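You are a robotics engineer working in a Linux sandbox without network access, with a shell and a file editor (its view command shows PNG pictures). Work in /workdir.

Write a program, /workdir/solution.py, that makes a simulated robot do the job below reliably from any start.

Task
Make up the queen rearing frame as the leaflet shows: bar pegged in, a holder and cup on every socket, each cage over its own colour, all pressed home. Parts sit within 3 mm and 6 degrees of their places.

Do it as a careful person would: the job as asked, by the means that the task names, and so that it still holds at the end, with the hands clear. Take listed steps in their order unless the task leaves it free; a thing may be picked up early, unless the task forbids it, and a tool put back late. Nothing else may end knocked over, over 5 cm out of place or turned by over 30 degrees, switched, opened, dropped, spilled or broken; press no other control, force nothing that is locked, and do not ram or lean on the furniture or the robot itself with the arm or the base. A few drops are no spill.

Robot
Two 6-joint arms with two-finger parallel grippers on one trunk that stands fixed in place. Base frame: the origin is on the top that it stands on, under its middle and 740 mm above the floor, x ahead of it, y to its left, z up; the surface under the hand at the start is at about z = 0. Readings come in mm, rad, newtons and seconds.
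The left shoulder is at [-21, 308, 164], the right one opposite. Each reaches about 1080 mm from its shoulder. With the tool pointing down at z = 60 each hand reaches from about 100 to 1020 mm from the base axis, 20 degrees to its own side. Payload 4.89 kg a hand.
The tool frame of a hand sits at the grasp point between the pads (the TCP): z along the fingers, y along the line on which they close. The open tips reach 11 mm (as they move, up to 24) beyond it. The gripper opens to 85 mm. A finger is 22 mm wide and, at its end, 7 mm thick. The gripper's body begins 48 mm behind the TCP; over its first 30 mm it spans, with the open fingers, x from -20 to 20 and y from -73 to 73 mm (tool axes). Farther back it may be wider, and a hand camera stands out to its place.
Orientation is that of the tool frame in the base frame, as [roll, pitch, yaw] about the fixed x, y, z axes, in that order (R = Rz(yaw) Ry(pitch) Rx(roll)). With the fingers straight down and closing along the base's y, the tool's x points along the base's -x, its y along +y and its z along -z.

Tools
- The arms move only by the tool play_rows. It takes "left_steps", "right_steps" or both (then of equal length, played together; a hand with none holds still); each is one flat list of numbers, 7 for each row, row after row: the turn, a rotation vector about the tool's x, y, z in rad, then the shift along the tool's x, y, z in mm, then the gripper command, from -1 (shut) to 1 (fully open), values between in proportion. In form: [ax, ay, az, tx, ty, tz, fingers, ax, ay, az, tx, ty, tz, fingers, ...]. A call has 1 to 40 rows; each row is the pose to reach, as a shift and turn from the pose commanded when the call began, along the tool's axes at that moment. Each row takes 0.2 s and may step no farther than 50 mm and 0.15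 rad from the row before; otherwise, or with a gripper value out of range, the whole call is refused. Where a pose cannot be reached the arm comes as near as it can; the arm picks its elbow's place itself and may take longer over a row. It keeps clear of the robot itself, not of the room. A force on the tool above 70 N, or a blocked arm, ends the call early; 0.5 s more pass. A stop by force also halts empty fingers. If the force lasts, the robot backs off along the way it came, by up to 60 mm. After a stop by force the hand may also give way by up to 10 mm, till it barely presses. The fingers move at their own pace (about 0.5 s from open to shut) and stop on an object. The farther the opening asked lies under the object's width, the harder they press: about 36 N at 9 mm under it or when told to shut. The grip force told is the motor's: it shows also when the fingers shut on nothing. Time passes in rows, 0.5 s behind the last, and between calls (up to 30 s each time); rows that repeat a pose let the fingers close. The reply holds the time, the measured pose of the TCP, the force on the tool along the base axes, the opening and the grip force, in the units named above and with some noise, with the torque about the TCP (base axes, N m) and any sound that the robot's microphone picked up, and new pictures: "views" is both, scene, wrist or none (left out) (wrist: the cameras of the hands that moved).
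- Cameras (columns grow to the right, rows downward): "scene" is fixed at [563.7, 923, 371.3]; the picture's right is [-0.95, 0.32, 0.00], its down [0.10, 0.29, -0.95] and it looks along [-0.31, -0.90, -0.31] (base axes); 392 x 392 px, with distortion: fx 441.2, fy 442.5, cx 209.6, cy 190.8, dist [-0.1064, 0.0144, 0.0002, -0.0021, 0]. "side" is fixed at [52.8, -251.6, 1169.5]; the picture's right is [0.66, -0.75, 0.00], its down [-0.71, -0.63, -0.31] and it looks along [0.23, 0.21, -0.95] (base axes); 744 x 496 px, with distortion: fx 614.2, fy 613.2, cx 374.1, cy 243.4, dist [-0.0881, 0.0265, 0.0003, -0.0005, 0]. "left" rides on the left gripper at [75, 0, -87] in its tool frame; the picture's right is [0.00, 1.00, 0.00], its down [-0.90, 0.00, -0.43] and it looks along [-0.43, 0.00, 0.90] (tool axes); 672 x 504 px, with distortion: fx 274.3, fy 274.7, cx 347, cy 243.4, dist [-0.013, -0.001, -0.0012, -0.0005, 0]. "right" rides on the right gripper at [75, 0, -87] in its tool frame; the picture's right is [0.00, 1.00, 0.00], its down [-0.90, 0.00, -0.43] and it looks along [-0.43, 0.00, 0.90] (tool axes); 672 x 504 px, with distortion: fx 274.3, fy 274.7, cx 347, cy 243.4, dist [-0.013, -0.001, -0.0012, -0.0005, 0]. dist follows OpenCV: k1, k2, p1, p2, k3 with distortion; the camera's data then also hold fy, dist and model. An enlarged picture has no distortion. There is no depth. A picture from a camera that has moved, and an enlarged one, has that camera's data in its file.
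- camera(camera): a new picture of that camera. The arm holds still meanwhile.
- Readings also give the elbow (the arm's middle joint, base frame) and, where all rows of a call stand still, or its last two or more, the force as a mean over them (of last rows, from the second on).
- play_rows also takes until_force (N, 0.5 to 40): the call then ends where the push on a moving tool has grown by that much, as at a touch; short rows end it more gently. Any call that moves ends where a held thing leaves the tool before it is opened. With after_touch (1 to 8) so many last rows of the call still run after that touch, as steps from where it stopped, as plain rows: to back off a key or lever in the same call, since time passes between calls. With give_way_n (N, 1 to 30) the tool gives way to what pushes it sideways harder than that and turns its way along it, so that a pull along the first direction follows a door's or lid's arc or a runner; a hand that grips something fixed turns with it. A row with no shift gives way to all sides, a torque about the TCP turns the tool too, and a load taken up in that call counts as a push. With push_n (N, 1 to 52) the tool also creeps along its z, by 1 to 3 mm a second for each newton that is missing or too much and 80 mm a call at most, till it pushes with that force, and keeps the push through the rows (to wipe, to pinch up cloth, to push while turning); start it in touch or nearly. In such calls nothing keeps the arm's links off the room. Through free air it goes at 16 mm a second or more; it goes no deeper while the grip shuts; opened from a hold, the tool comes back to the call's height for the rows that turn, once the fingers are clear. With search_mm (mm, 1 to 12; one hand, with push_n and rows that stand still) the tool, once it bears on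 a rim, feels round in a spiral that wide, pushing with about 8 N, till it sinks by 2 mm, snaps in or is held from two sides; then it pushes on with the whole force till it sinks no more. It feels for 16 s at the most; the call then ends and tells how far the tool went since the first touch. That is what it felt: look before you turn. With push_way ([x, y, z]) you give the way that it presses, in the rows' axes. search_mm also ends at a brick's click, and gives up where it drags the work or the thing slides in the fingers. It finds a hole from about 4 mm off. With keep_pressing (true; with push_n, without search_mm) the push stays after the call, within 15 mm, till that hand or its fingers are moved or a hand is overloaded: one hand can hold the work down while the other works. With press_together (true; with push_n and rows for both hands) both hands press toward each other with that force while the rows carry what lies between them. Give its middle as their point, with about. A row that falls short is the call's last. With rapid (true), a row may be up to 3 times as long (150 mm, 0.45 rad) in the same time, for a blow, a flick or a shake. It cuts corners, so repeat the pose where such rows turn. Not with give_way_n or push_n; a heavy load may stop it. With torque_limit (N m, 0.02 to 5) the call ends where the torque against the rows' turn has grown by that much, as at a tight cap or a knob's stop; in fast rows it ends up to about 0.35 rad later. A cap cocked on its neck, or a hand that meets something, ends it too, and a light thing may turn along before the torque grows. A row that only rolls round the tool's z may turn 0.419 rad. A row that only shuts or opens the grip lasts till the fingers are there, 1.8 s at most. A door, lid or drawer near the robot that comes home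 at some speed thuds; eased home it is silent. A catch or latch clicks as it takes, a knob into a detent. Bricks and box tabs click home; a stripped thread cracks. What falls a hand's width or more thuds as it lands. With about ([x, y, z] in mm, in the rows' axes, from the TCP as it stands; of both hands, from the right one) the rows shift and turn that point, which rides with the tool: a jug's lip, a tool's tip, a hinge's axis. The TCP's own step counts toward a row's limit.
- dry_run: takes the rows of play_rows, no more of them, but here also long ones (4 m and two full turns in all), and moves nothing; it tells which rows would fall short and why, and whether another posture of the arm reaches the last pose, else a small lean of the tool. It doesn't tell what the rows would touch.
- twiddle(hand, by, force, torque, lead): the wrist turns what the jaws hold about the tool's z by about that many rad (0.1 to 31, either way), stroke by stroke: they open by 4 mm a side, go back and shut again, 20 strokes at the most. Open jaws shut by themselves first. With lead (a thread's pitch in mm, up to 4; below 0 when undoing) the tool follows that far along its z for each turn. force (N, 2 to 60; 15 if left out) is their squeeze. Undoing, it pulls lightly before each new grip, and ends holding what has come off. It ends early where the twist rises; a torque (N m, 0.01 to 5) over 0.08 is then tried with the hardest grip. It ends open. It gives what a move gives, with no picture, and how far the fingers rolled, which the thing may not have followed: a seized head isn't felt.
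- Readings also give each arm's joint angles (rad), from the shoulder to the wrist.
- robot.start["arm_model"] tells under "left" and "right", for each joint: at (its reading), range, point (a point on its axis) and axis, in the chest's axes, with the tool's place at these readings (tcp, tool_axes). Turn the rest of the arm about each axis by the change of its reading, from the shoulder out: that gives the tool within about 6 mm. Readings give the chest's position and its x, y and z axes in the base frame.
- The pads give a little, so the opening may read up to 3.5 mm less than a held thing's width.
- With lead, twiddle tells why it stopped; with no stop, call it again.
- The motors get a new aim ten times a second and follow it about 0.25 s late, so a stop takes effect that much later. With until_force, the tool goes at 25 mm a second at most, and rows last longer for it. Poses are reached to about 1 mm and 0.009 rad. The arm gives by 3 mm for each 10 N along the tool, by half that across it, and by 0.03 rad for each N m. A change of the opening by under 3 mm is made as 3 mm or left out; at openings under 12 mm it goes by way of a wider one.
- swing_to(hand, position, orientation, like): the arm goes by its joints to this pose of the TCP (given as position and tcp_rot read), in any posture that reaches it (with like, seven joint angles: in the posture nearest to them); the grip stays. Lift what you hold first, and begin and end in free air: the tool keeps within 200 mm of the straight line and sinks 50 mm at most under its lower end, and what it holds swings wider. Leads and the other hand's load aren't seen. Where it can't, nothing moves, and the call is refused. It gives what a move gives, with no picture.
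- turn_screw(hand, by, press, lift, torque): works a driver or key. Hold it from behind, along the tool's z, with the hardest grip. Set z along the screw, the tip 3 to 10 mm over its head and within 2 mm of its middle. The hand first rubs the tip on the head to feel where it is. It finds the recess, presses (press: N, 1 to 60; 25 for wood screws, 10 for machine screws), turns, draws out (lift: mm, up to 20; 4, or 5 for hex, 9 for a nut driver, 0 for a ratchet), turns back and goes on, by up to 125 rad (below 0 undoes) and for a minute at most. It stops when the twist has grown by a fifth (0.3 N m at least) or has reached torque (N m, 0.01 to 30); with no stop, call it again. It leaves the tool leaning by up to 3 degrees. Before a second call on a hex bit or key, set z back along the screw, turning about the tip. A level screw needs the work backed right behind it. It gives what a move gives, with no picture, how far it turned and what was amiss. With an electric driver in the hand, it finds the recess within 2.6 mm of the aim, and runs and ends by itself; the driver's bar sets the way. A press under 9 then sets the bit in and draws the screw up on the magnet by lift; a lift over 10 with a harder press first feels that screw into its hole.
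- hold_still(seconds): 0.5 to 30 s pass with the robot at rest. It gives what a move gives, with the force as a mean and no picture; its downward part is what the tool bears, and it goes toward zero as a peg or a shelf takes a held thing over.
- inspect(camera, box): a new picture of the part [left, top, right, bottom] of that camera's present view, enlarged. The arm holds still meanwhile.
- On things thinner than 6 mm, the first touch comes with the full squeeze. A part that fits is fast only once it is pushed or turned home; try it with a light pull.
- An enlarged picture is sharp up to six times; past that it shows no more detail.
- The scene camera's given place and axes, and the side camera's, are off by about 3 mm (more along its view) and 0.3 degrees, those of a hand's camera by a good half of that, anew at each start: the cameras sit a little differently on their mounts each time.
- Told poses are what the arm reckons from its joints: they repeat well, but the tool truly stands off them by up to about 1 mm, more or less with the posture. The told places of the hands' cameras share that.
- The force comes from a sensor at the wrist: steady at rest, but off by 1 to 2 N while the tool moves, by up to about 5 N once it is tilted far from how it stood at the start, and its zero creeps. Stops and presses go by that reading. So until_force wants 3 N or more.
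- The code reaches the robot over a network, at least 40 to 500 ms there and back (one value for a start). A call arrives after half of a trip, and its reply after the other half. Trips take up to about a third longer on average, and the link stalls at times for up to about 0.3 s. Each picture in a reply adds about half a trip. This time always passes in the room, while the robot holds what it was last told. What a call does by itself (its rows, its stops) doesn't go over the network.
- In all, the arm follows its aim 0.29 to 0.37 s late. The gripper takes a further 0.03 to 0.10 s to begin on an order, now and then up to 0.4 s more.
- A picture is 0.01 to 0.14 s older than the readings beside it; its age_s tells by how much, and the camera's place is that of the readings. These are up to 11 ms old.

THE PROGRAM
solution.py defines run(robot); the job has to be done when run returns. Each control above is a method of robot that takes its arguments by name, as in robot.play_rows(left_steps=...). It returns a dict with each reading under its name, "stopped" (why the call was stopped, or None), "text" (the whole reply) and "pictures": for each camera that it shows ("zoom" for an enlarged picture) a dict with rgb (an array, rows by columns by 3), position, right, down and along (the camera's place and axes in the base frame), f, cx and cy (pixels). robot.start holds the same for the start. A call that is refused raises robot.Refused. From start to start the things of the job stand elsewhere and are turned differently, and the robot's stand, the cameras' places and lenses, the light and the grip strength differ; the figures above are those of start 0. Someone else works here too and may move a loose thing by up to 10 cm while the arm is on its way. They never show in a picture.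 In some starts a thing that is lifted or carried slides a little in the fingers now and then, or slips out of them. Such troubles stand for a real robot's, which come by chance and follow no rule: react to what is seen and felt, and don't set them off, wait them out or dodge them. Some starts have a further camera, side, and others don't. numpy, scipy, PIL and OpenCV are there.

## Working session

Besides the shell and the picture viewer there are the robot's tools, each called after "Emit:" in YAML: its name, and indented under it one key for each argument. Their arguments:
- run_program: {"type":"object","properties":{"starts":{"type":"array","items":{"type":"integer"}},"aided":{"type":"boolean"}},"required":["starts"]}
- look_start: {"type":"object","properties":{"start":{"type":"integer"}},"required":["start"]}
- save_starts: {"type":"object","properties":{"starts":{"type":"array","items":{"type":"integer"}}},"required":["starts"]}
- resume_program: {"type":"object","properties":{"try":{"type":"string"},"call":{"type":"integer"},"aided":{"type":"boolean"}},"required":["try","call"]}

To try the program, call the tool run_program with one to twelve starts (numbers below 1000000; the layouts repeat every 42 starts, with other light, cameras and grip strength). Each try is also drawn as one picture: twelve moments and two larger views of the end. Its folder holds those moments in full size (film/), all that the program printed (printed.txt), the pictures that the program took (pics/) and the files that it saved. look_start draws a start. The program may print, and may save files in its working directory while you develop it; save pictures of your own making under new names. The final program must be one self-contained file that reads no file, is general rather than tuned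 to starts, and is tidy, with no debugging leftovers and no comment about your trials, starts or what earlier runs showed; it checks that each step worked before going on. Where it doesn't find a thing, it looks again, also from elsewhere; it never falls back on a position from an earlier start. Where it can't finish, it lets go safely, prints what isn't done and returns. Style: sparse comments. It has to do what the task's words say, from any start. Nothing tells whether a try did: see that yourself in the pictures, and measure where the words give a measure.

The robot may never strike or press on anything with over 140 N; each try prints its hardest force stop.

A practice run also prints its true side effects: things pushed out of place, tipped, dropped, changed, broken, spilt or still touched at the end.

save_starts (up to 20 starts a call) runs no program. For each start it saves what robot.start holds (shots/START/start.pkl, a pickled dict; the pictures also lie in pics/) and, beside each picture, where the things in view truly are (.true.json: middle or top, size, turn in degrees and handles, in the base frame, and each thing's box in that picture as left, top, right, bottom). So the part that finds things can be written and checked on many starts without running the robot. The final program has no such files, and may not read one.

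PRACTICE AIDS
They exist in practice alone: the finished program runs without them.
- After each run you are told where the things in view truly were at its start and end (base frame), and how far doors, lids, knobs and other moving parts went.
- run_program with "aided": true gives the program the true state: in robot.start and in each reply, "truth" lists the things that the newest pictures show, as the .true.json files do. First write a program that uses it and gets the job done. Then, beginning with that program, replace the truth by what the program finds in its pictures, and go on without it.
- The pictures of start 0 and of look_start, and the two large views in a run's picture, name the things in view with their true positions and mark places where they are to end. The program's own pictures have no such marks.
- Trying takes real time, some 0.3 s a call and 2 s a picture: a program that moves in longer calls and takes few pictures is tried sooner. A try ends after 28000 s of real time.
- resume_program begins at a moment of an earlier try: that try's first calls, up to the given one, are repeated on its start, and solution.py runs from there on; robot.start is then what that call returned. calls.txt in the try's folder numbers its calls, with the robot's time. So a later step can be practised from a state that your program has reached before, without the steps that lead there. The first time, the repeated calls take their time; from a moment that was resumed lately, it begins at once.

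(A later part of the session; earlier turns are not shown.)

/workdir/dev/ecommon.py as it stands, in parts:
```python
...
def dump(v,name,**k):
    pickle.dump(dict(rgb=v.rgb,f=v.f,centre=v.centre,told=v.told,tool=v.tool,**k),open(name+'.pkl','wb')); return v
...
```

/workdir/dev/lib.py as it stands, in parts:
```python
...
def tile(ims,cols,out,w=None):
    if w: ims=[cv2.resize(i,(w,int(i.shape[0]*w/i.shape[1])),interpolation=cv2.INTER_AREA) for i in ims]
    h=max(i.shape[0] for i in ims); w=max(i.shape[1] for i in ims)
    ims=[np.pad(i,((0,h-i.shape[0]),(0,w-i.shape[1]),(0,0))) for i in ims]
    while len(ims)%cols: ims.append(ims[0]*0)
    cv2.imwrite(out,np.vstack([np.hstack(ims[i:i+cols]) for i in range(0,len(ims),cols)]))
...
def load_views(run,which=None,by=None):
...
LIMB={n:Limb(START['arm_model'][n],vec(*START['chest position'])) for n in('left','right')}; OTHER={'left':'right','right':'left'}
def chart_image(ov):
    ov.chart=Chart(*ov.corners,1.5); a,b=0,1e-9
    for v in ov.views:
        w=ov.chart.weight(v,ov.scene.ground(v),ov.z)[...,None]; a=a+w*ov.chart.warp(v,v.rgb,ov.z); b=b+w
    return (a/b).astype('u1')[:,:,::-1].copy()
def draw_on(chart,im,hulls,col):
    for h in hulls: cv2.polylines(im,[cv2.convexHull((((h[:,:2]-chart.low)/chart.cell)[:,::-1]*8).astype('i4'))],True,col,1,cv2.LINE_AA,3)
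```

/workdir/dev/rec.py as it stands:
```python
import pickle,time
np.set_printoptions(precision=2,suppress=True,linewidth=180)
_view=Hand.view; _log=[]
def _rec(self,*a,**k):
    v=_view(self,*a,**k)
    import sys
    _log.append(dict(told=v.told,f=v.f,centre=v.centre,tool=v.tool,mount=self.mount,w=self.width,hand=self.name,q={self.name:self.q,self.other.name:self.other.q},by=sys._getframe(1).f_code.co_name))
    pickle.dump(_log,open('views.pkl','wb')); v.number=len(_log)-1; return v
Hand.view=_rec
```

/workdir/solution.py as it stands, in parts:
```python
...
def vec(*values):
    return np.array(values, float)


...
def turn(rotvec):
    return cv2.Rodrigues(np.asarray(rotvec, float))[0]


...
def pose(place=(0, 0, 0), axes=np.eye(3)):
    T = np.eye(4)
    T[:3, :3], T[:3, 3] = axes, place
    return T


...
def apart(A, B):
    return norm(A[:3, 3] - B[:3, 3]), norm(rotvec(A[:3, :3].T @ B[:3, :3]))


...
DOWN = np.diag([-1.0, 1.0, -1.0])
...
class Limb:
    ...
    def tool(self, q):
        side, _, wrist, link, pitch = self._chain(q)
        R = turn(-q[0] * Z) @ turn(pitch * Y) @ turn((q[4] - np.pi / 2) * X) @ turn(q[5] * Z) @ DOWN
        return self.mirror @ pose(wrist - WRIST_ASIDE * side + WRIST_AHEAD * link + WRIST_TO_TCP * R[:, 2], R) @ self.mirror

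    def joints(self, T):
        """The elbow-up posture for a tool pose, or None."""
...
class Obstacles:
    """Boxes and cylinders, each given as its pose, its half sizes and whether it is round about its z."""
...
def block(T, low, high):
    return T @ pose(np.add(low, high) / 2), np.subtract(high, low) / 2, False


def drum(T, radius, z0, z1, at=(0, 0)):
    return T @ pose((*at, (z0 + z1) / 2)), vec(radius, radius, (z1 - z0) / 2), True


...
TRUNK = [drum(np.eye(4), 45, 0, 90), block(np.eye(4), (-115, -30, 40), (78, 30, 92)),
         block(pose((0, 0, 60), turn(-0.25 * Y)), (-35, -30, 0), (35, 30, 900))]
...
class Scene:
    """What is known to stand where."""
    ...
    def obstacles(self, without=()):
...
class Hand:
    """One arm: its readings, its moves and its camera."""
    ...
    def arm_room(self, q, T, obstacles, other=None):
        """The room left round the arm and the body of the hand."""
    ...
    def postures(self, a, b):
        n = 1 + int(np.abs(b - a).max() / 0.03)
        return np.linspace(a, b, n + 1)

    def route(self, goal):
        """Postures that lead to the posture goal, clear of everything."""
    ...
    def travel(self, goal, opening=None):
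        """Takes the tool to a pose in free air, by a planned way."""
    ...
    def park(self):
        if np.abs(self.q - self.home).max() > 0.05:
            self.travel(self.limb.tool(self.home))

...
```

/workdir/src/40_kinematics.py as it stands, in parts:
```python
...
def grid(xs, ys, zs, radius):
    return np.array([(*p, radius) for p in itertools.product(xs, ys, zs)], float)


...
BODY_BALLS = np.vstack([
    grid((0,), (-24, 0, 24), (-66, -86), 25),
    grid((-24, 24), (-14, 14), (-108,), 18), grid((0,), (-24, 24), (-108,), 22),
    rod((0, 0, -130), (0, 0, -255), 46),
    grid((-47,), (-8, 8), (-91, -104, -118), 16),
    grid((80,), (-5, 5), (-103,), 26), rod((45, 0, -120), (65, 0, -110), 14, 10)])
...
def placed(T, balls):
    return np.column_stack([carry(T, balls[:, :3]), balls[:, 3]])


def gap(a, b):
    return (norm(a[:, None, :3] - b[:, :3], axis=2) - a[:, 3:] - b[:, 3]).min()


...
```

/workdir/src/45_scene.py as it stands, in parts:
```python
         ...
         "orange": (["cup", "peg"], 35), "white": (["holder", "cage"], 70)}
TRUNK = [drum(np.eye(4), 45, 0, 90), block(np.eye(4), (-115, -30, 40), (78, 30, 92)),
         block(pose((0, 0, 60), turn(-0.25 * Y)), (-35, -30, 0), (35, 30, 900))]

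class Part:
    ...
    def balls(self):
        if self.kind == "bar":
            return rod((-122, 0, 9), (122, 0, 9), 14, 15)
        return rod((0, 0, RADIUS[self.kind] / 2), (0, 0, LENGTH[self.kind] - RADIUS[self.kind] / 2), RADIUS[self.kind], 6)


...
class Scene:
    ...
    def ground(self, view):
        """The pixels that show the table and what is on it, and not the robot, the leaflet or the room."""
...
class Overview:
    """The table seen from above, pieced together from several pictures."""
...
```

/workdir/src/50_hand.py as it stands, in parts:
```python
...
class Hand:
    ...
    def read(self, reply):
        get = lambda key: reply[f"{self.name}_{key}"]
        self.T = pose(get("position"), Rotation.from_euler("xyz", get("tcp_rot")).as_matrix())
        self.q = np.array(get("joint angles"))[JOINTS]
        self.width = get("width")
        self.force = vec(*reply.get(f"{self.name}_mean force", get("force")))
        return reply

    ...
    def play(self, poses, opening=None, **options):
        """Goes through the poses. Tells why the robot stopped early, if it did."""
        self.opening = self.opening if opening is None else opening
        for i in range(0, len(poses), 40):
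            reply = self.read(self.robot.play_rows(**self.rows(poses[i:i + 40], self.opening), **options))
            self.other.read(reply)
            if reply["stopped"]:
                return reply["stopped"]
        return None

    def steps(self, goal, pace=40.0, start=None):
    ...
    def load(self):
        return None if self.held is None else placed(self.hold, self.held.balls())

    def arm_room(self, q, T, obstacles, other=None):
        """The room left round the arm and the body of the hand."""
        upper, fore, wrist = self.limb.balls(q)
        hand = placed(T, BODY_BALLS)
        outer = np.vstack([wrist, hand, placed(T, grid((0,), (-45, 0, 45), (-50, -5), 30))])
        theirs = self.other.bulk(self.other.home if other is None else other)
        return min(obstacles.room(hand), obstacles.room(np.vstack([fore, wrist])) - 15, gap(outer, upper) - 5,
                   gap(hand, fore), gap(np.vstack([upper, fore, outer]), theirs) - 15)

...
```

```bash
cd /workdir; python3 - <<'E'
import sys; sys.path.insert(0,'dev')
from lib import *
I=pickle.load(open('runs/019_start2/info.pkl','rb')); log=pickle.load(open('runs/019_start2/views.pkl','rb'))
for i in I['info']:
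    if i[0]!='cal': print(i[0],i[1],i[2],[(np.round(log[n]['q'][log[n]['hand']],2)) for n in i[2]])
E
cat runs/019_start2/calls.txt | sed -n '55,100p' | tr '\n' ';'
```

```text
orange [357.23 350.28  14.  ] [30, 31] [array([-0.27, -0.1 ,  2.31,  2.01,  1.54,  0.12]), array([-0.13, -0.54,  2.73,  2.58,  1.68,  0.24])]
white [251.48 325.63  14.  ] [32, 33] [array([-0.14, -0.36,  2.49,  1.93,  1.6 , -0.13]), array([ 0.19, -0.83,  2.76,  2.17,  1.9 ,  0.94])]
white [248.88 380.31  14.  ] [34, 35] [array([-0.49, -0.47,  2.54,  1.88,  1.59, -0.09]), array([-0.04, -0.86,  2.75,  2.06,  1.93,  1.11])]
white [257.95 416.48  14.  ] [36] [array([-0.74, -0.48,  2.54,  1.86,  1.57,  0.04])]
white [229.64 513.93  14.  ] [37, 38] [array([-1.07, -0.42,  2.52,  1.9 ,  1.63, -0.28]), array([-0.73, -0.82,  2.73,  2.05,  1.95,  1.2 ])]
white [217.08 555.5   14.  ] [39, 40] [array([-1.48, -0.46,  2.54,  1.88,  1.55,  0.09]), array([-0.96, -0.84,  2.76,  2.14,  1.91,  0.96])]
orange [349.89 579.16  14.  ] [41, 42] [array([-1.3 , -0.46,  2.59,  2.1 ,  1.37,  1.44]), array([-0.62, -0.22,  2.49,  2.36,  1.96,  1.32])]
red [362.54 -67.22  14.  ] [49, 50] [array([0.46, 0.24, 1.94, 2.  , 1.48, 0.45]), array([0.76, 0.09, 2.23, 2.5 , 1.94, 1.12])]
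orange [ 376.22 -115.11   14.  ] [51, 52] [array([0.23, 0.06, 2.18, 2.13, 1.4 , 1.01]), array([0.68, 0.07, 2.2 , 2.31, 1.97, 1.46])]
green [ 338.3 -163.5   14. ] [53, 54] [array([ 0.13, -0.09,  2.32,  2.12,  1.41,  0.9 ]), array([ 0.6 , -0.14,  2.47,  2.55,  1.9 ,  0.96])]
blue [ 383.57 -195.7    14.  ] [55, 56] [array([ 0.04, -0.02,  2.25,  2.1 ,  1.42,  0.82]), array([ 0.49, -0.06,  2.37,  2.43,  1.95,  1.25])]
orange [ 475.15 -178.13   14.  ] [57, 58] [array([0.01, 0.04, 2.23, 2.28, 1.37, 1.58]), array([0.44, 0.18, 2.06, 2.21, 1.97, 1.63])]
yellow [ 490.77 -136.83   14.  ] [59, 60] [array([0.1 , 0.11, 2.17, 2.31, 1.37, 1.67]), array([0.5 , 0.22, 2.06, 2.38, 1.96, 1.26])]
orange [ 497.1  -101.79   14.  ] [61, 62] [array([0.18, 0.23, 2.  , 2.19, 1.38, 1.35]), array([0.55, 0.26, 1.98, 2.35, 1.95, 1.32])]
orange [ 532.23 -186.06   14.  ] [63, 64] [array([0.01, 0.23, 1.98, 2.14, 1.39, 1.18]), array([0.37, 0.22, 2.07, 2.47, 1.94, 1.13])]
white [ 482.76 -300.57   14.  ] [65, 66] [array([-0.24,  0.08,  2.15,  2.11,  1.41,  0.93]), array([0.18, 0.06, 2.24, 2.39, 1.96, 1.34])]
orange [ 352.62 -324.59   14.  ] [67, 68] [array([-0.32, -0.18,  2.38,  2.02,  1.48,  0.46]), array([-0.02, -0.5 ,  2.72,  2.6 ,  1.71,  0.35])]
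55 102.1 s inspect;56 104.8 s play_rows;57 105.4 s inspect;58 108.3 s play_rows;59 109.0 s inspect;60 112.6 s play_rows;61 113.2 s inspect;62 116.3 s play_rows;63 117.0 s inspect;64 120.5 s play_rows;65 121.1 s inspect;66 124.3 s play_rows;67 124.9 s inspect;68 127.9 s play_rows;69 130.7 s play_rows;70 131.3 s inspect;71 135.3 s play_rows;72 135.9 s inspect;73 139.0 s play_rows;74 139.6 s inspect;75 143.2 s play_rows;76 143.7 s inspect;77 147.3 s play_rows;78 147.9 s inspect;79 151.3 s play_rows;80 151.8 s inspect;81 157.2 s play_rows;82 164.2 s play_rows;83 164.8 s inspect;84 169.8 s play_rows;85 170.5 s inspect;86 177.3 s play_rows;87 177.9 s inspect;88 186.8 s play_rows;89 187.4 s inspect;90 190.4 s play_rows;91 191.0 s inspect;92 196.3 s play_rows;93 196.9 s inspect;94 200.5 s play_rows;95 201.1 s inspect;96 204.1 s play_rows;97 204.6 s inspect;98 207.9 s play_rows;99 208.6 s inspect;100 211.3 s play_rows;
```

```bash
cd /workdir; cat > dev/e8.py <<'E'
def run(robot):
    sc=Scene(); L,R=Hand(robot,'left',sc),Hand(robot,'right',sc); L.other,R.other=R,L
    R.park(); L.travel(pose((450,350,330),DOWN)); rng=np.random.default_rng(0); out=[]
    sc.obstacles=lambda without=(): Obstacles(TRUNK+[block(np.eye(4),(-2000,-2000,-200),(2000,2000,0))])
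    ob=sc.obstacles(); H=L
    while len(out)<260:
        p=vec(rng.uniform(40,480),rng.uniform(-100,600),rng.choice([25,100,110,rng.uniform(20,200)]))
        tilt=rng.uniform(0,1.4); az=rng.uniform(-np.pi,np.pi)
        T=pose(p,turn(az*Z)@turn(-tilt*Y)@turn(rng.choice([0,0,np.pi,rng.uniform(-3,3)])*Z)@DOWN); q=H.limb.joints(T)
        if q is None: continue
        room=H.arm_room(q,T,ob)
        if room<0 or (room>25 and q[2]<2.5 and abs(q[4]-1.57)<0.8 and rng.random()<0.85): continue
        try: route=H.route(q)
        except Setback: continue
        fine=[H.limb.tool(x) for a,b in zip(route,route[1:]) for x in H.postures(a,b)]
        rows=[fine[i] for i in np.linspace(1,len(fine)-1,min(30,len(fine)-1)).astype(int)]+[T]
        try: r=robot.dry_run(**H.rows(rows,60))
        except robot.Refused as e: print(e); continue
        out.append((T,q,room,len(rows),{k:v for k,v in r.items() if k!='pictures'}))
    pickle.dump(out,open('dry.pkl','wb'))
E
cat src/*.py dev/rec.py dev/e8.py > solution.py
```

```text
(no output)
```

Emit:
run_program:
  starts: [0]

```text
start 0: the program ran to its end; ended at 126 s after 264 calls; force stops 0; side effects: none; picture: runs/020_start0/film.png
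truly, at the start (base frame, mm): rearing frame middle [426.0, 26.0, 41.0], turned -93.0 degrees; cell bar middle [465.0, 335.0, 19.0], turned -90.0 degrees; locking peg middle [359.0, 218.0, 15.0], turned -66.0 degrees; locking peg middle [363.0, 399.0, 15.0], turned 93.0 degrees; cell cup middle [363.0, -285.0, 17.0], turned 75.0 degrees; cell cup middle [495.0, -372.0, 17.0], turned -14.0 degrees; cell cup middle [418.0, -333.0, 17.0], turned 64.0 degrees; cell cup middle [397.0, -287.0, 17.0], turned 36.0 degrees; cell cup middle [339.0, -169.0, 17.0], turned -104.0 degrees; cup holder middle [298.0, 412.0, 16.0], turned 66.0 degrees; queen cage middle [498.0, -259.0, 20.0], turned -166.0 degrees; cup holder middle [178.0, 407.0, 8.0], turned -113.0 degrees; queen cage middle [222.0, -428.0, 11.0], turned -124.0 degrees; cup holder middle [293.0, 257.0, 16.0], turned 12.0 degrees; queen cage middle [501.0, -167.0, 20.0], turned -99.0 degrees; cup holder middle [219.0, 232.0, 8.0], turned -172.0 degrees
truly, at the end (base frame, mm): rearing frame middle [426.0, 26.0, 41.0], turned -93.0 degrees; cell bar middle [465.0, 335.0, 19.0], turned -90.0 degrees; locking peg middle [359.0, 218.0, 15.0], turned -66.0 degrees; locking peg middle [363.0, 399.0, 15.0], turned 93.0 degrees; cell cup middle [363.0, -285.0, 17.0], turned 75.0 degrees; cell cup middle [495.0, -372.0, 17.0], turned -14.0 degrees; cell cup middle [418.0, -333.0, 17.0], turned 64.0 degrees; cell cup middle [397.0, -287.0, 17.0], turned 36.0 degrees; cell cup middle [339.0, -169.0, 17.0], turned -104.0 degrees; cup holder middle [298.0, 412.0, 16.0], turned 66.0 degrees; queen cage middle [498.0, -259.0, 20.0], turned -166.0 degrees; cup holder middle [178.0, 407.0, 8.0], turned -113.0 degrees;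 queen cage middle [222.0, -428.0, 11.0], turned -124.0 degrees; cup holder middle [293.0, 257.0, 16.0], turned 12.0 degrees; queen cage middle [501.0, -167.0, 20.0], turned -99.0 degrees; cup holder middle [219.0, 232.0, 8.0], turned -172.0 degrees
```

```bash
cd /workdir; python3 - <<'E'
import sys; sys.path.insert(0,'dev')
from lib import *
D=pickle.load(open('runs/020_start0/dry.pkl','rb')); n=0
for T,q,room,k,r in D:
    f=r.get('left hand would fall short')
    if f:
        n+=1
        if n<3: print(r['text'][:900])
print(n,len(D))
for T,q,room,k,r in D:
    f=r.get('left hand would fall short')
    if f: print(T[:3,3].round(),q,round(room),k,str(f)[:150])
E
```

```text
left hand would fall short: row 27, 28, 29, 30, 31 (row 27: joint 6 at its end (1 is at the shoulder); short by 2.0 mm and 0.524 rad; another posture of the arm reaches the last pose)
left hand would fall short: row 30, 31 (row 30: joint 6 at its end (1 is at the shoulder); short by 2.0 mm and 0.611 rad; another posture of the arm reaches the last pose)
25 260
[361.  23.  25.] [ 0.69  0.34  2.39  3.14  1.65 -2.95] 15 31 row 27, 28, 29, 30, 31 (row 27: joint 6 at its end (1 is at the shoulder); short by 2.0 mm and 0.524 rad; another posture of the arm reaches the last 
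[406. 451.  63.] [-0.55 -0.15  2.51  2.37  1.49  2.61] 15 31 row 30, 31 (row 30: joint 6 at its end (1 is at the shoulder); short by 2.0 mm and 0.611 rad; another posture of the arm reaches the last pose)
[317. 527.  51.] [-0.84 -0.21  2.56  2.19  1.63  2.79] 15 31 row 27, 28, 29, 30, 31 (row 27: joint 6 at its end (1 is at the shoulder); short by 2.0 mm and 0.803 rad; another posture of the arm reaches the last 
[352.  62.  25.] [ 0.7   0.76  2.6   4.29  1.78 -2.98] 12 31 row 25, 26, 27, 28, 29, 30, 31 (row 25: joint 6 at its end (1 is at the shoulder); short by 2.0 mm and 0.436 rad; another posture of the arm reaches t
[201. 167. 110.] [ 0.46 -0.09  2.26  1.6   1.45 -2.95] 15 31 row 29, 30, 31 (row 29: joint 6 at its end (1 is at the shoulder); short by 3.0 mm and 0.471 rad; another posture of the arm reaches the last pose)
[233. 597. 110.] [-1.45 -0.94  2.76  2.08  1.5   2.88] 15 31 row 23, 24, 25, 26, 27, 28, 29, 30, 31 (row 23: joint 6 at its end (1 is at the shoulder); short by 2.0 mm and 0.96 rad; another posture of the arm re
[197. 298. 110.] [ 0.09 -0.89  2.66  1.75  1.68 -1.35] 7 31 row 29, 30, 31 (row 29: the arm would meet the robot's body; short by 9.0 mm and 0.035 rad; no clear posture reaches the last pose from here; it does 
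[246. 288.  25.] [ 0.82  0.19  2.59  2.25  2.42 -2.42] 15 31 row 28, 29, 30, 31 (row 28: the arm would meet the robot's body; short by 4.0 mm and 3.089 rad; another posture of the arm reaches the last pose)
[215. -17. 110.] [ 0.67  0.42  1.77  1.31  1.09 -2.77] 15 31 row 30, 31 (row 30: joint 6 at its end (1 is at the shoulder); short by 3.0 mm and 0.541 rad; another posture of the arm reaches the last pose)
[ 41. -46. 142.] [ 0.96  0.07  2.71  3.5   0.92 -0.61] 0 31 row 30, 31 (row 30: the arm would meet the robot's body; short by 31.0 mm and 0.07 rad; no clear posture reaches the last pose from here)
[148.  60. 110.] [ 0.89 -0.05  2.21  1.88  1.47 -2.8 ] 15 31 row 26, 27, 28, 29, 30, 31 (row 26: joint 6 at its end (1 is at the shoulder); short by 3.0 mm and 0.838 rad; another posture of the arm reaches the l
[159. 597. 100.] [-1.17  0.05  2.29  1.47  2.05  2.72] 15 31 row 26, 27, 28, 29, 30, 31 (row 26: joint 6 at its end (1 is at the shoulder); short by 4.0 mm and 1.222 rad; another posture of the arm reaches the l
[256. 499. 100.] [-0.87 -0.51  2.56  1.83  1.71  2.57] 15 31 row 28, 29, 30, 31 (row 28: joint 6 at its end (1 is at the shoulder); short by 3.0 mm and 0.96 rad; another posture of the arm reaches the last pose)
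[169.  30.  55.] [ 0.83  0.2   2.13  1.9   1.37 -2.73] 15 31 row 27, 28, 29, 30, 31 (row 27: joint 6 at its end (1 is at the shoulder); short by 4.0 mm and 0.855 rad; another posture of the arm reaches the last 
[155. 118.  32.] [ 0.38 -0.26  2.78  2.46  1.1   1.41] 15 31 row 30, 31 (row 30: the arm would meet the robot's body; short by 6.0 mm and 0.017 rad; no clear posture reaches the last pose from here; it does with
[206. -72.  25.] [ 0.97  0.46  1.82  1.91  1.48 -2.92] 15 31 row 25, 26, 27, 28, 29, 30, 31 (row 25: joint 6 at its end (1 is at the shoulder); short by 4.0 mm and 0.838 rad; another posture of the arm reaches t
[325. 503. 110.] [-0.61 -0.06  2.23  1.65  1.78  2.81] 15 31 row 29, 30, 31 (row 29: joint 6 at its end (1 is at the shoulder); short by 3.0 mm and 0.628 rad; another posture of the arm reaches the last pose)
[303.  15.  25.] [ 0.31  0.65  2.67  3.84  0.75 -2.76] 15 31 row 27, 28, 29, 30, 31 (row 27: joint 6 at its end (1 is at the shoulder); short by 2.0 mm and 0.314 rad; another posture of the arm reaches the last 
[419.  60. 100.] [ 0.48  0.35  1.76  1.72  1.48 -2.93] 15 31 row 29, 30, 31 (row 29: joint 6 at its end (1 is at the shoulder); short by 2.0 mm and 0.454 rad; another posture of the arm reaches the last pose)
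[127. 561.  87.] [-1.64 -0.2   2.46  1.54  1.81  2.89] 15 31 row 22, 23, 24, 25, 26, 27, 28, 29, 30, 31 (row 22: joint 6 at its end (1 is at the shoulder); short by 5.0 mm and 1.449 rad; another posture of the a
[219. 115. 110.] [ 0.94  0.23  1.97  1.48  1.93 -2.56] 15 31 row 27, 28, 29, 30, 31 (row 27: joint 6 at its end (1 is at the shoulder); short by 3.0 mm and 0.977 rad; another posture of the arm reaches the last 
[302.  47. 110.] [ 0.96  0.32  2.59  3.71  2.08 -2.7 ] 15 31 row 28, 29, 30, 31 (row 28: joint 6 at its end (1 is at the shoulder); short by 3.0 mm and 0.593 rad; another posture of the arm reaches the last pose
[ 99. 580. 168.] [-1.38 -0.26  2.33  1.31  2.12  2.64] 15 31 row 25, 26, 27, 28, 29, 30, 31 (row 25: joint 6 at its end (1 is at the shoulder); short by 4.0 mm and 1.466 rad; another posture of the arm reaches t
[188. 585. 133.] [-1.2  -0.56  2.52  1.8   1.88  2.05] 15 31 row 30, 31 (row 30: joint 6 at its end (1 is at the shoulder); short by 5.0 mm and 1.326 rad; another posture of the arm reaches the last pose)
[ 90. 201. 110.] [ 1.7  -0.28  2.75  2.38  2.49 -2.26] 15 31 row 25, 26, 27, 28, 29, 30, 31 (row 25: the arm would meet the robot's body; short by 6.0 mm and 2.007 rad; another posture of the arm reaches the las
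```

```bash
cd /workdir; python3 - <<'E'
import sys; sys.path.insert(0,'dev')
from lib import *
D=pickle.load(open('runs/020_start0/dry.pkl','rb')); n=0; L=LIMB['left']; print(L.low,L.high)
ob=Obstacles(TRUNK); rows=[]
for T,q,room,k,r in D:
    f=r.get('left hand would fall short')
    if f and ('joint 6' in f or abs(q[5])>2.2): continue
    upper,fore,wrist=L.balls(q); hand=placed(T,BODY_BALLS); fing=placed(T,grid((0,), (-45, 0, 45), (-50, -5), 30))
    rows.append((min(gap(wrist,upper),gap(hand,upper),gap(fing,upper)),T[:3,3].round(),q,np.round([gap(wrist,upper),gap(hand,upper),gap(fing,upper),gap(hand,fore),ob.room(np.vstack([hand,wrist]),99)]),'FAIL' if f else ''))
rows.sort(key=lambda r:r[0])
for i,r in enumerate(rows):
    if i<22 or r[-1]: print(*r[1:])
print('by elbow')
for r in sorted(rows,key=lambda r:-r[2][2])[:14]: print(*r[1:])
E
```

```text
[-2.97 -1.66  0.03 -1.15 -2.97 -3.05] [2.97 1.95 2.86 4.76 2.97 3.05]
[197. 298. 110.] [ 0.09 -0.89  2.66  1.75  1.68 -1.35] [71. 38. 12. 71. 99.] FAIL
[104. 299.  77.] [ 0.58 -0.18  2.51  1.51  1.81 -0.58] [122.  52.  16.  67.  99.] 
[166. 265. 110.] [ 0.19 -0.67  2.57  1.61  1.58 -0.02] [103.  19.  50.  72.  99.] 
[155. 118.  32.] [ 0.38 -0.26  2.78  2.46  1.1   1.41] [ 20. 103.  98.  67.  89.] FAIL
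[317. 549. 100.] [-1.65 -0.63  2.68  1.64  0.99 -1.53] [66. 29. 26. 66. 99.] 
[243. 255.  25.] [-0.6  -0.25  2.77  1.82  1.12 -2.67] [32. 28. 30. 68. 99.] 
[153. 177. 110.] [ 0.15 -0.31  2.48  1.48  1.18 -2.71] [131.  68.  29.  68.  99.] 
[170. 313.  83.] [ 0.33 -0.62  2.66  1.77  1.85  2.35] [73. 48. 29. 68. 99.] 
[129. 221.  64.] [ 0.59 -0.47  2.63  1.91  1.6  -0.12] [78. 29. 89. 72. 99.] 
[128. 293. 110.] [ 0.59 -0.39  2.49  1.5   1.85  2.9 ] [128.  65.  32.  68.  99.] 
[273. 356. 110.] [-0.45 -0.8   2.64  1.8   1.5  -2.1 ] [77. 58. 34. 71. 99.] 
[296. 469.  45.] [-1.33 -0.35  2.69  1.79  1.22 -2.62] [61. 43. 35. 69. 99.] 
[338. 360.  25.] [-0.16 -0.17  2.74  2.67  1.7  -2.24] [ 37. 140. 135.  71.  99.] 
[416. 416. 100.] [-0.05  0.01  2.73  3.3   2.05  0.63] [ 39. 136. 208.  61.  99.] 
[346. 207. 100.] [0.68 0.19 2.74 3.55 2.23 0.72] [ 40. 119. 205.  52.  99.] 
[258. 283. 110.] [ 0.63 -0.44  2.73  2.42  2.19 -1.8 ] [ 42. 119.  98.  54.  99.] 
[270. 420. 116.] [-0.73 -0.15  2.34  1.4   1.54 -2.26] [173. 101.  42.  72.  99.] 
[194.  10. 104.] [ 0.99  0.46  2.75  4.2   1.67 -1.82] [ 43.  50. 263.  44.  40.] 
[281. 308. 100.] [-0.53  0.02  2.36  1.36  1.26  0.19] [168.  94.  44.  69.  99.] 
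[ 57. 223.  25.] [ 0.99 -0.37  2.73  2.11  1.66  2.78] [44. 64. 86. 71. 65.] 
[198. 545. 110.] [-1.38 -0.35  2.45  1.53  1.66 -0.38] [141.  70.  49.  71.  99.] 
[269. 199. 100.] [-0.35  0.14  2.43  1.31  0.93 -2.95] [151.  86.  49.  66.  99.] 
[ 41. -46. 142.] [ 0.96  0.07  2.71  3.5   0.92 -0.61] [ 51. 131. 242.  60.   0.] FAIL
by elbow
[155. 118.  32.] [ 0.38 -0.26  2.78  2.46  1.1   1.41] [ 20. 103.  98.  67.  89.] FAIL
[243. 255.  25.] [-0.6  -0.25  2.77  1.82  1.12 -2.67] [32. 28. 30. 68. 99.] 
[194.  10. 104.] [ 0.99  0.46  2.75  4.2   1.67 -1.82] [ 43.  50. 263.  44.  40.] 
[338. 360.  25.] [-0.16 -0.17  2.74  2.67  1.7  -2.24] [ 37. 140. 135.  71.  99.] 
[346. 207. 100.] [0.68 0.19 2.74 3.55 2.23 0.72] [ 40. 119. 205.  52.  99.] 
[416. 416. 100.] [-0.05  0.01  2.73  3.3   2.05  0.63] [ 39. 136. 208.  61.  99.] 
[ 57. 223.  25.] [ 0.99 -0.37  2.73  2.11  1.66  2.78] [44. 64. 86. 71. 65.] 
[258. 283. 110.] [ 0.63 -0.44  2.73  2.42  2.19 -1.8 ] [ 42. 119.  98.  54.  99.] 
[154.   9. 148.] [1.2  0.14 2.71 3.76 1.87 0.68] [ 53. 105. 259.  60.  25.] 
[ 41. -46. 142.] [ 0.96  0.07  2.71  3.5   0.92 -0.61] [ 51. 131. 242.  60.   0.] FAIL
[307. 370.  25.] [-0.5  -0.3   2.71  2.22  1.45 -0.51] [ 51.  52. 108.  71.  99.] 
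[296. 469.  45.] [-1.33 -0.35  2.69  1.79  1.22 -2.62] [61. 43. 35. 69. 99.] 
[478. 564. 103.] [-0.89  0.01  2.69  3.26  1.14  1.13] [ 57. 151. 233.  66.  99.] 
[317. 549. 100.] [-1.65 -0.63  2.68  1.64  0.99 -1.53] [66. 29. 26. 66. 99.] 
```

```bash
cd /workdir
python3 - <<'E'
p='src/50_hand.py'; s=open(p).read()
s=s.replace('''        for i in range(0, len(poses), 40):
            reply = self.read(self.robot.play_rows(**self.rows(poses[i:i + 40], self.opening), **options))
            self.other.read(reply)
            if reply["stopped"]:
                return reply["stopped"]
        return None
''','''        while poses:
            n = next((i for i, T in enumerate(poses) if i == 40 or apart(self.T, T)[1] > 2.9), len(poses))
            reply = self.read(self.robot.play_rows(**self.rows(poses[:n], self.opening), **options))
            self.other.read(reply)
            if reply["stopped"]:
                return reply["stopped"]
            if n < len(poses) and apart(self.T, poses[n - 1])[0] > 4:
                return "it fell short"
            poses = poses[n:]
        return None
''')
s=s.replace('''gap(outer, upper) - 5,
                   gap(hand, fore),''','''gap(outer, upper) - 22,
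                   gap(hand, fore) - 15,''')
open(p,'w').write(s)
p='src/45_scene.py'; s=open(p).read()
s=s.replace('''TRUNK = [drum(np.eye(4), 45, 0, 90), block(np.eye(4), (-115, -30, 40), (78, 30, 92)),
         block(pose((0, 0, 60), turn(-0.25 * Y)), (-35, -30, 0), (35, 30, 900))]''','''TRUNK = [drum(np.eye(4), 55, 0, 90), block(np.eye(4), (-130, -45, 30), (93, 45, 107)),
         block(pose((0, 0, 60), turn(-0.25 * Y)), (-50, -45, 0), (50, 45, 900))]''')
open(p,'w').write(s)
E
cat src/*.py dev/rec.py dev/e7.py > solution.py; rm -rf runs/019_start{0,12,15,16,31,33,38}
```

```text
(no output)
```

Emit:
run_program:
  starts: [0,12,15,31,33,38]

```text
start 0: the program ran to its end; ended at 243 s after 139 calls; force stops 0; side effects: none; picture: runs/021_start0/film.png
truly, at the start (base frame, mm): rearing frame middle [426.0, 26.0, 41.0], turned -93.0 degrees; cell bar middle [465.0, 335.0, 19.0], turned -90.0 degrees; locking peg middle [359.0, 218.0, 15.0], turned -66.0 degrees; locking peg middle [363.0, 399.0, 15.0], turned 93.0 degrees; cell cup middle [363.0, -285.0, 17.0], turned 75.0 degrees; cell cup middle [495.0, -372.0, 17.0], turned -14.0 degrees; cell cup middle [418.0, -333.0, 17.0], turned 64.0 degrees; cell cup middle [397.0, -287.0, 17.0], turned 36.0 degrees; cell cup middle [339.0, -169.0, 17.0], turned -104.0 degrees; cup holder middle [298.0, 412.0, 16.0], turned 66.0 degrees; queen cage middle [498.0, -259.0, 20.0], turned -166.0 degrees; cup holder middle [178.0, 407.0, 8.0], turned -113.0 degrees; queen cage middle [222.0, -428.0, 11.0], turned -124.0 degrees; cup holder middle [293.0, 257.0, 16.0], turned 12.0 degrees; queen cage middle [501.0, -167.0, 20.0], turned -99.0 degrees; cup holder middle [219.0, 232.0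, 8.0], turned -172.0 degrees
truly, at the end (base frame, mm): rearing frame middle [426.0, 26.0, 41.0], turned -93.0 degrees; cell bar middle [465.0, 335.0, 19.0], turned -90.0 degrees; locking peg middle [359.0, 218.0, 15.0], turned -66.0 degrees; locking peg middle [363.0, 399.0, 15.0], turned 93.0 degrees; cell cup middle [363.0, -285.0, 17.0], turned 75.0 degrees; cell cup middle [495.0, -372.0, 17.0], turned -14.0 degrees; cell cup middle [418.0, -333.0, 17.0], turned 64.0 degrees; cell cup middle [397.0, -287.0, 17.0], turned 36.0 degrees; cell cup middle [339.0, -169.0, 17.0], turned -104.0 degrees; cup holder middle [298.0, 412.0, 16.0], turned 66.0 degrees; queen cage middle [498.0, -259.0, 20.0], turned -166.0 degrees; cup holder middle [178.0, 407.0, 8.0], turned -113.0 degrees; queen cage middle [222.0, -428.0, 11.0], turned -124.0 degrees; cup holder middle [293.0, 257.0, 16.0], turned 12.0 degrees; queen cage middle [501.0, -167.0, 20.0], turned -99.0 degrees; cup holder middle [219.0, 232.0, 8.0], turned -172.0 degrees
the left camera finds no place to look from white [180.52 406.59  14.  ]
the left camera finds no place to look from white [180.52 406.59  14.  ]
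the left camera finds no place to look from white [  2.6  515.56  14.  ]
the left camera finds no place to look from white [  2.6  515.56  14.  ]
the right camera finds no place to look from white [   5.95 -529.29   14.  ]
the right camera finds no place to look from white [   5.95 -529.29   14.  ]

start 12: the program ran to its end; ended at 249 s after 139 calls; force stops 0; side effects: none; picture: runs/021_start12/film.png
truly, at the start (base frame, mm): rearing frame middle [369.0, 121.0, 41.0], turned 176.0 degrees; cell bar middle [531.0, 503.0, 18.0], turned -76.0 degrees; locking peg middle [365.0, 364.0, 15.0], turned 180.0 degrees; locking peg middle [350.0, 553.0, 15.0], turned -85.0 degrees; cell cup middle [351.0, -56.0, 17.0], turned -162.0 degrees; cell cup middle [570.0, -149.0, 6.0], turned 119.0 degrees; cell cup middle [311.0, -107.0, 17.0], turned 67.0 degrees; cell cup middle [462.0, -206.0, 17.0], turned 98.0 degrees; cell cup middle [385.0, -245.0, 17.0], turned -167.0 degrees; cup holder middle [258.0, 544.0, 16.0], turned -45.0 degrees; queen cage middle [497.0, -363.0, 12.0], turned 121.0 degrees; cup holder middle [175.0, 492.0, 8.0], turned -152.0 degrees; queen cage middle [501.0, -202.0, 20.0], turned 175.0 degrees; cup holder middle [261.0, 273.0, 11.0], turned -92.0 degrees; queen cage middle [403.0, -77.0, 20.0], turned 148.0 degrees; cup holder middle [272.0, 426.0, 16.0], turned -43.0 degrees
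truly, at the end (base frame, mm): rearing frame middle [369.0, 121.0, 41.0], turned 176.0 degrees; cell bar middle [531.0, 503.0, 18.0], turned -76.0 degrees; locking peg middle [365.0, 364.0, 15.0], turned 180.0 degrees; locking peg middle [350.0, 553.0, 15.0], turned -85.0 degrees; cell cup middle [351.0, -56.0, 17.0], turned -162.0 degrees; cell cup middle [570.0, -149.0, 6.0], turned 119.0 degrees; cell cup middle [311.0, -107.0, 17.0], turned 67.0 degrees; cell cup middle [462.0, -206.0, 17.0], turned 98.0 degrees; cell cup middle [385.0, -245.0, 17.0], turned -167.0 degrees; cup holder middle [258.0, 544.0, 16.0], turned -45.0 degrees; queen cage middle [497.0, -363.0, 12.0], turned 121.0 degrees; cup holder middle [175.0, 492.0, 8.0], turned -152.0 degrees; queen cage middle [501.0, -202.0, 20.0], turned 175.0 degrees; cup holder middle [261.0, 273.0, 11.0], turned -92.0 degrees; queen cage middle [403.0, -77.0, 20.0], turned 148.0 degrees; cup holder middle [272.0, 426.0, 16.0], turned -43.0 degrees
the left camera finds no place to look from white [176.89 490.27  14.  ]
the right camera finds no place to look from white [-27.85  76.37  14.  ]
the right camera finds no place to look from white [-27.85  76.37  14.  ]

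start 15: the program ran to its end; ended at 219 s after 136 calls; force stops 0; side effects: none; picture: runs/021_start15/film.png
truly, at the start (base frame, mm): rearing frame middle [300.0, -67.0, 41.0], turned -39.0 degrees; cell bar middle [518.0, 324.0, 19.0], turned -72.0 degrees; locking peg middle [291.0, 398.0, 9.0], turned 2.0 degrees; locking peg middle [392.0, 236.0, 15.0], turned 1.0 degrees; cell cup middle [310.0, -457.0, 17.0], turned -118.0 degrees; cell cup middle [476.0, -481.0, 17.0], turned 105.0 degrees; cell cup middle [454.0, -393.0, 17.0], turned 168.0 degrees; cell cup middle [510.0, -505.0, 17.0], turned 152.0 degrees; cell cup middle [408.0, -370.0, 17.0], turned -44.0 degrees; cup holder middle [256.0, 257.0, 16.0], turned -123.0 degrees; queen cage middle [339.0, -525.0, 17.0], turned -3.0 degrees; cup holder middle [108.0, 282.0, 8.0], turned -122.0 degrees; queen cage middle [498.0, -398.0, 20.0], turned 92.0 degrees; cup holder middle [150.0, 143.0, 8.0], turned -167.0 degrees; queen cage middle [497.0, -40.0, 12.0], turned 81.0 degrees; cup holder middle [206.0, 157.0, 8.0], turned -65.0 degrees
truly, at the end (base frame, mm): rearing frame middle [300.0, -67.0, 41.0], turned -39.0 degrees; cell bar middle [518.0, 324.0, 19.0], turned -72.0 degrees; locking peg middle [291.0, 398.0, 9.0], turned 2.0 degrees; locking peg middle [392.0, 236.0, 15.0], turned 1.0 degrees; cell cup middle [310.0, -457.0, 17.0], turned -118.0 degrees; cell cup middle [476.0, -481.0, 17.0], turned 105.0 degrees; cell cup middle [454.0, -393.0, 17.0], turned 168.0 degrees; cell cup middle [510.0, -505.0, 17.0], turned 152.0 degrees; cell cup middle [408.0, -370.0, 17.0], turned -44.0 degrees; cup holder middle [256.0, 257.0, 16.0], turned -123.0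 degrees; queen cage middle [339.0, -525.0, 17.0], turned -3.0 degrees; cup holder middle [108.0, 282.0, 8.0], turned -122.0 degrees; queen cage middle [498.0, -398.0, 20.0], turned 92.0 degrees; cup holder middle [150.0, 143.0, 8.0], turned -167.0 degrees; queen cage middle [497.0, -40.0, 12.0], turned 81.0 degrees; cup holder middle [206.0, 157.0, 8.0], turned -65.0 degrees
the left camera finds no place to look from white [ -0.78 511.67  14.  ]
the left camera finds no place to look from white [ -0.78 511.67  14.  ]
the right camera finds no place to look from white [   1.57 -508.92   14.  ]
the right camera finds no place to look from white [   1.57 -508.92   14.  ]

start 31: the program crashed; ended at 172 s after 106 calls; force stops 0; side effects: none; picture: runs/021_start31/film.png
truly, at the start (base frame, mm): rearing frame middle [353.0, 23.0, 41.0], turned 44.0 degrees; cell bar middle [468.0, 349.0, 19.0], turned -171.0 degrees; locking peg middle [350.0, 472.0, 12.0], turned 125.0 degrees; locking peg middle [438.0, 290.0, 15.0], turned -107.0 degrees; cell cup middle [339.0, -362.0, 17.0], turned -152.0 degrees; cell cup middle [311.0, -151.0, 17.0], turned -7.0 degrees; cell cup middle [309.0, -407.0, 17.0], turned -85.0 degrees; cell cup middle [413.0, -447.0, 9.0], turned -33.0 degrees; cell cup middle [416.0, -324.0, 17.0], turned 92.0 degrees; cup holder middle [261.0, 415.0, 16.0], turned -48.0 degrees; queen cage middle [467.0, -271.0, 20.0], turned -44.0 degrees; cup holder middle [244.0, 352.0, 16.0], turned -8.0 degrees; queen cage middle [389.0, -377.0, 20.0], turned 140.0 degrees; cup holder middle [116.0, 263.0, 8.0], turned 106.0 degrees; queen cage middle [372.0, -183.0, 20.0], turned -129.0 degrees; cup holder middle [278.0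, 267.0, 16.0], turned 35.0 degrees
truly, at the end (base frame, mm): rearing frame middle [353.0, 23.0, 41.0], turned 44.0 degrees; cell bar middle [468.0, 349.0, 19.0], turned -171.0 degrees; locking peg middle [350.0, 472.0, 12.0], turned 125.0 degrees; locking peg middle [438.0, 290.0, 15.0], turned -107.0 degrees; cell cup middle [339.0, -362.0, 17.0], turned -152.0 degrees; cell cup middle [311.0, -151.0, 17.0], turned -7.0 degrees; cell cup middle [309.0, -407.0, 17.0], turned -85.0 degrees; cell cup middle [413.0, -447.0, 9.0], turned -33.0 degrees; cell cup middle [416.0, -324.0, 17.0], turned 92.0 degrees; cup holder middle [261.0, 415.0, 16.0], turned -48.0 degrees; queen cage middle [467.0, -271.0, 20.0], turned -44.0 degrees; cup holder middle [244.0, 352.0, 16.0], turned -8.0 degrees; queen cage middle [389.0, -377.0, 20.0], turned 140.0 degrees; cup holder middle [116.0, 263.0, 8.0], turned 106.0 degrees; queen cage middle [372.0, -183.0, 20.0], turned -129.0 degrees; cup holder middle [278.0, 267.0, 16.0], turned 35.0 degrees
the left camera finds no place to look from white [  4.44 512.86  14.  ]
the left camera finds no place to look from white [  4.44 512.86  14.  ]
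the left camera finds no place to look from white [ 79.7  335.04  14.  ]
the left camera finds no place to look from white [ 79.7  335.04  14.  ]
the left camera finds no place to look from white [-24.6   76.76  14.  ]
Traceback (most recent call last):
  File "solution.py", line 1098, in run
    H.park()
    ~~~~~~^^
  File "solution.py", line 1019, in park
    self.travel(self.limb.tool(self.home))
    ~~~~~~~~~~~^^^^^^^^^^^^^^^^^^^^^^^^^^^
  File "solution.py", line 1005, in travel
    route = self.route(q)
  File "solution.py", line 998, in route
    raise Setback(f"no free way for the {self.name} arm")
<run_path>.Setback: no free way for the left arm

start 33: the program ran to its end; ended at 235 s after 138 calls; force stops 0; side effects: none; picture: runs/021_start33/film.png
truly, at the start (base frame, mm): rearing frame middle [337.0, -67.0, 41.0], turned -90.0 degrees; cell bar middle [315.0, 374.0, 19.0], turned 2.0 degrees; locking peg middle [399.0, 173.0, 15.0], turned 114.0 degrees; locking peg middle [392.0, 305.0, 15.0], turned -46.0 degrees; cell cup middle [349.0, -544.0, 9.0], turned 128.0 degrees; cell cup middle [324.0, -364.0, 17.0], turned -171.0 degrees; cell cup middle [265.0, -346.0, 17.0], turned 169.0 degrees; cell cup middle [416.0, -455.0, 17.0], turned -51.0 degrees; cell cup middle [303.0, -319.0, 17.0], turned 92.0 degrees; cup holder middle [128.0, 314.0, 11.0], turned 176.0 degrees; queen cage middle [368.0, -374.0, 20.0], turned -143.0 degrees; cup holder middle [44.0, 262.0, 8.0], turned 58.0 degrees; queen cage middle [269.0, -449.0, 20.0], turned -82.0 degrees; cup holder middle [32.0, 84.0, 8.0], turned 133.0 degrees; queen cage middle [406.0, -246.0, 19.0], turned 98.0 degrees; cup holder middle [35.0, 174.0, 8.0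], turned 120.0 degrees
truly, at the end (base frame, mm): rearing frame middle [337.0, -67.0, 41.0], turned -90.0 degrees; cell bar middle [315.0, 374.0, 19.0], turned 2.0 degrees; locking peg middle [399.0, 173.0, 15.0], turned 114.0 degrees; locking peg middle [392.0, 305.0, 15.0], turned -46.0 degrees; cell cup middle [349.0, -544.0, 9.0], turned 128.0 degrees; cell cup middle [324.0, -364.0, 17.0], turned -171.0 degrees; cell cup middle [265.0, -346.0, 17.0], turned 169.0 degrees; cell cup middle [416.0, -455.0, 17.0], turned -51.0 degrees; cell cup middle [303.0, -319.0, 17.0], turned 92.0 degrees; cup holder middle [128.0, 314.0, 11.0], turned 176.0 degrees; queen cage middle [368.0, -374.0, 20.0], turned -143.0 degrees; cup holder middle [44.0, 262.0, 8.0], turned 58.0 degrees; queen cage middle [269.0, -449.0, 20.0], turned -82.0 degrees; cup holder middle [32.0, 84.0, 8.0], turned 133.0 degrees; queen cage middle [406.0, -246.0, 19.0], turned 98.0 degrees; cup holder middle [35.0, 174.0, 8.0], turned 120.0 degrees
the left arm did not arrive: it fell short
the left camera finds no place to look from white [129.03 311.4   14.  ]
the left camera finds no place to look from white [ 92.22 339.89  14.  ]
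the left camera finds no place to look from white [ 92.22 339.89  14.  ]
the left camera finds no place to look from white [ 15.88 509.38  14.  ]
the left camera finds no place to look from white [ 15.88 509.38  14.  ]
the right camera finds no place to look from white [  10.82 -507.04   14.  ]
the right camera finds no place to look from white [  10.82 -507.04   14.  ]

start 38: the program ran to its end; ended at 228 s after 137 calls; force stops 0; side effects: none; picture: runs/021_start38/film.png
truly, at the start (base frame, mm): rearing frame middle [355.0, 167.0, 41.0], turned 9.0 degrees; cell bar middle [518.0, 490.0, 19.0], turned -116.0 degrees; locking peg middle [407.0, 551.0, 15.0], turned 118.0 degrees; locking peg middle [407.0, 371.0, 15.0], turned 153.0 degrees; cell cup middle [278.0, -346.0, 6.0], turned 156.0 degrees; cell cup middle [524.0, -302.0, 17.0], turned 116.0 degrees; cell cup middle [480.0, -260.0, 17.0], turned -158.0 degrees; cell cup middle [301.0, -259.0, 17.0], turned -60.0 degrees; cell cup middle [491.0, -116.0, 17.0], turned -32.0 degrees; cup holder middle [248.0, 498.0, 16.0], turned -105.0 degrees; queen cage middle [366.0, -232.0, 20.0], turned -53.0 degrees; cup holder middle [173.0, 487.0, 8.0], turned 75.0 degrees; queen cage middle [509.0, -179.0, 19.0], turned 96.0 degrees; cup holder middle [226.0, 355.0, 10.0], turned -175.0 degrees; queen cage middle [463.0, -8.0, 16.0], turned 147.0 degrees; cup holder middle [256.0, 274.0, 8.0], turned 172.0 degrees
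truly, at the end (base frame, mm): rearing frame middle [355.0, 167.0, 41.0], turned 9.0 degrees; cell bar middle [518.0, 490.0, 19.0], turned -116.0 degrees; locking peg middle [407.0, 551.0, 15.0], turned 118.0 degrees; locking peg middle [407.0, 371.0, 15.0], turned 153.0 degrees; cell cup middle [278.0, -346.0, 6.0], turned 156.0 degrees; cell cup middle [524.0, -302.0, 17.0], turned 116.0 degrees; cell cup middle [480.0, -260.0, 17.0], turned -158.0 degrees; cell cup middle [301.0, -259.0, 17.0], turned -60.0 degrees; cell cup middle [491.0, -116.0, 17.0], turned -32.0 degrees; cup holder middle [248.0, 498.0, 16.0], turned -105.0 degrees; queen cage middle [366.0, -232.0, 20.0], turned -53.0 degrees; cup holder middle [173.0, 487.0, 8.0], turned 75.0 degrees; queen cage middle [509.0, -179.0, 19.0], turned 96.0 degrees; cup holder middle [226.0, 355.0, 10.0], turned -175.0 degrees; queen cage middle [463.0, -8.0, 16.0], turned 147.0 degrees; cup holder middle [256.0, 274.0, 8.0], turned 172.0 degrees
the left camera finds no place to look from white [177.27 486.37  14.  ]
the left camera finds no place to look from white [  4.62 497.76  14.  ]
the left camera finds no place to look from white [  4.62 497.76  14.  ]
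the left camera finds no place to look from white [  4.23 531.    14.  ]
the left camera finds no place to look from white [  4.23 531.    14.  ]
```

```bash
cd /workdir; cat > tmp/t5.py <<'E'
import sys,time; sys.path.insert(0,'dev')
from lib import *
run=sys.argv[1]; vs=load_views(run,range(24)); I=pickle.load(open(run+'/info.pkl','rb')); sc=Scene(); sc.bench=I['bench']; sc.frame=I['frame']
ov=Overview(sc,vs); im=chart_image(ov)
for t,pts in I['patches']: draw_on(ov.chart,im,[pts],(0,0,255) if t=='white' else (0,255,0))
ims=[im[::-1,::-1].copy()]
for k in (3,5,10):
    v=vs[k-k%2]; m=sc.ground(v); a=v.rgb[:,:,::-1].copy(); a[~m]=a[~m]*(0.6,0.6,1); ims.append(a)
tile(ims,2,'tmp/a.png')
E
python3 tmp/t5.py runs/021_start33
```

```text
(no output)
```

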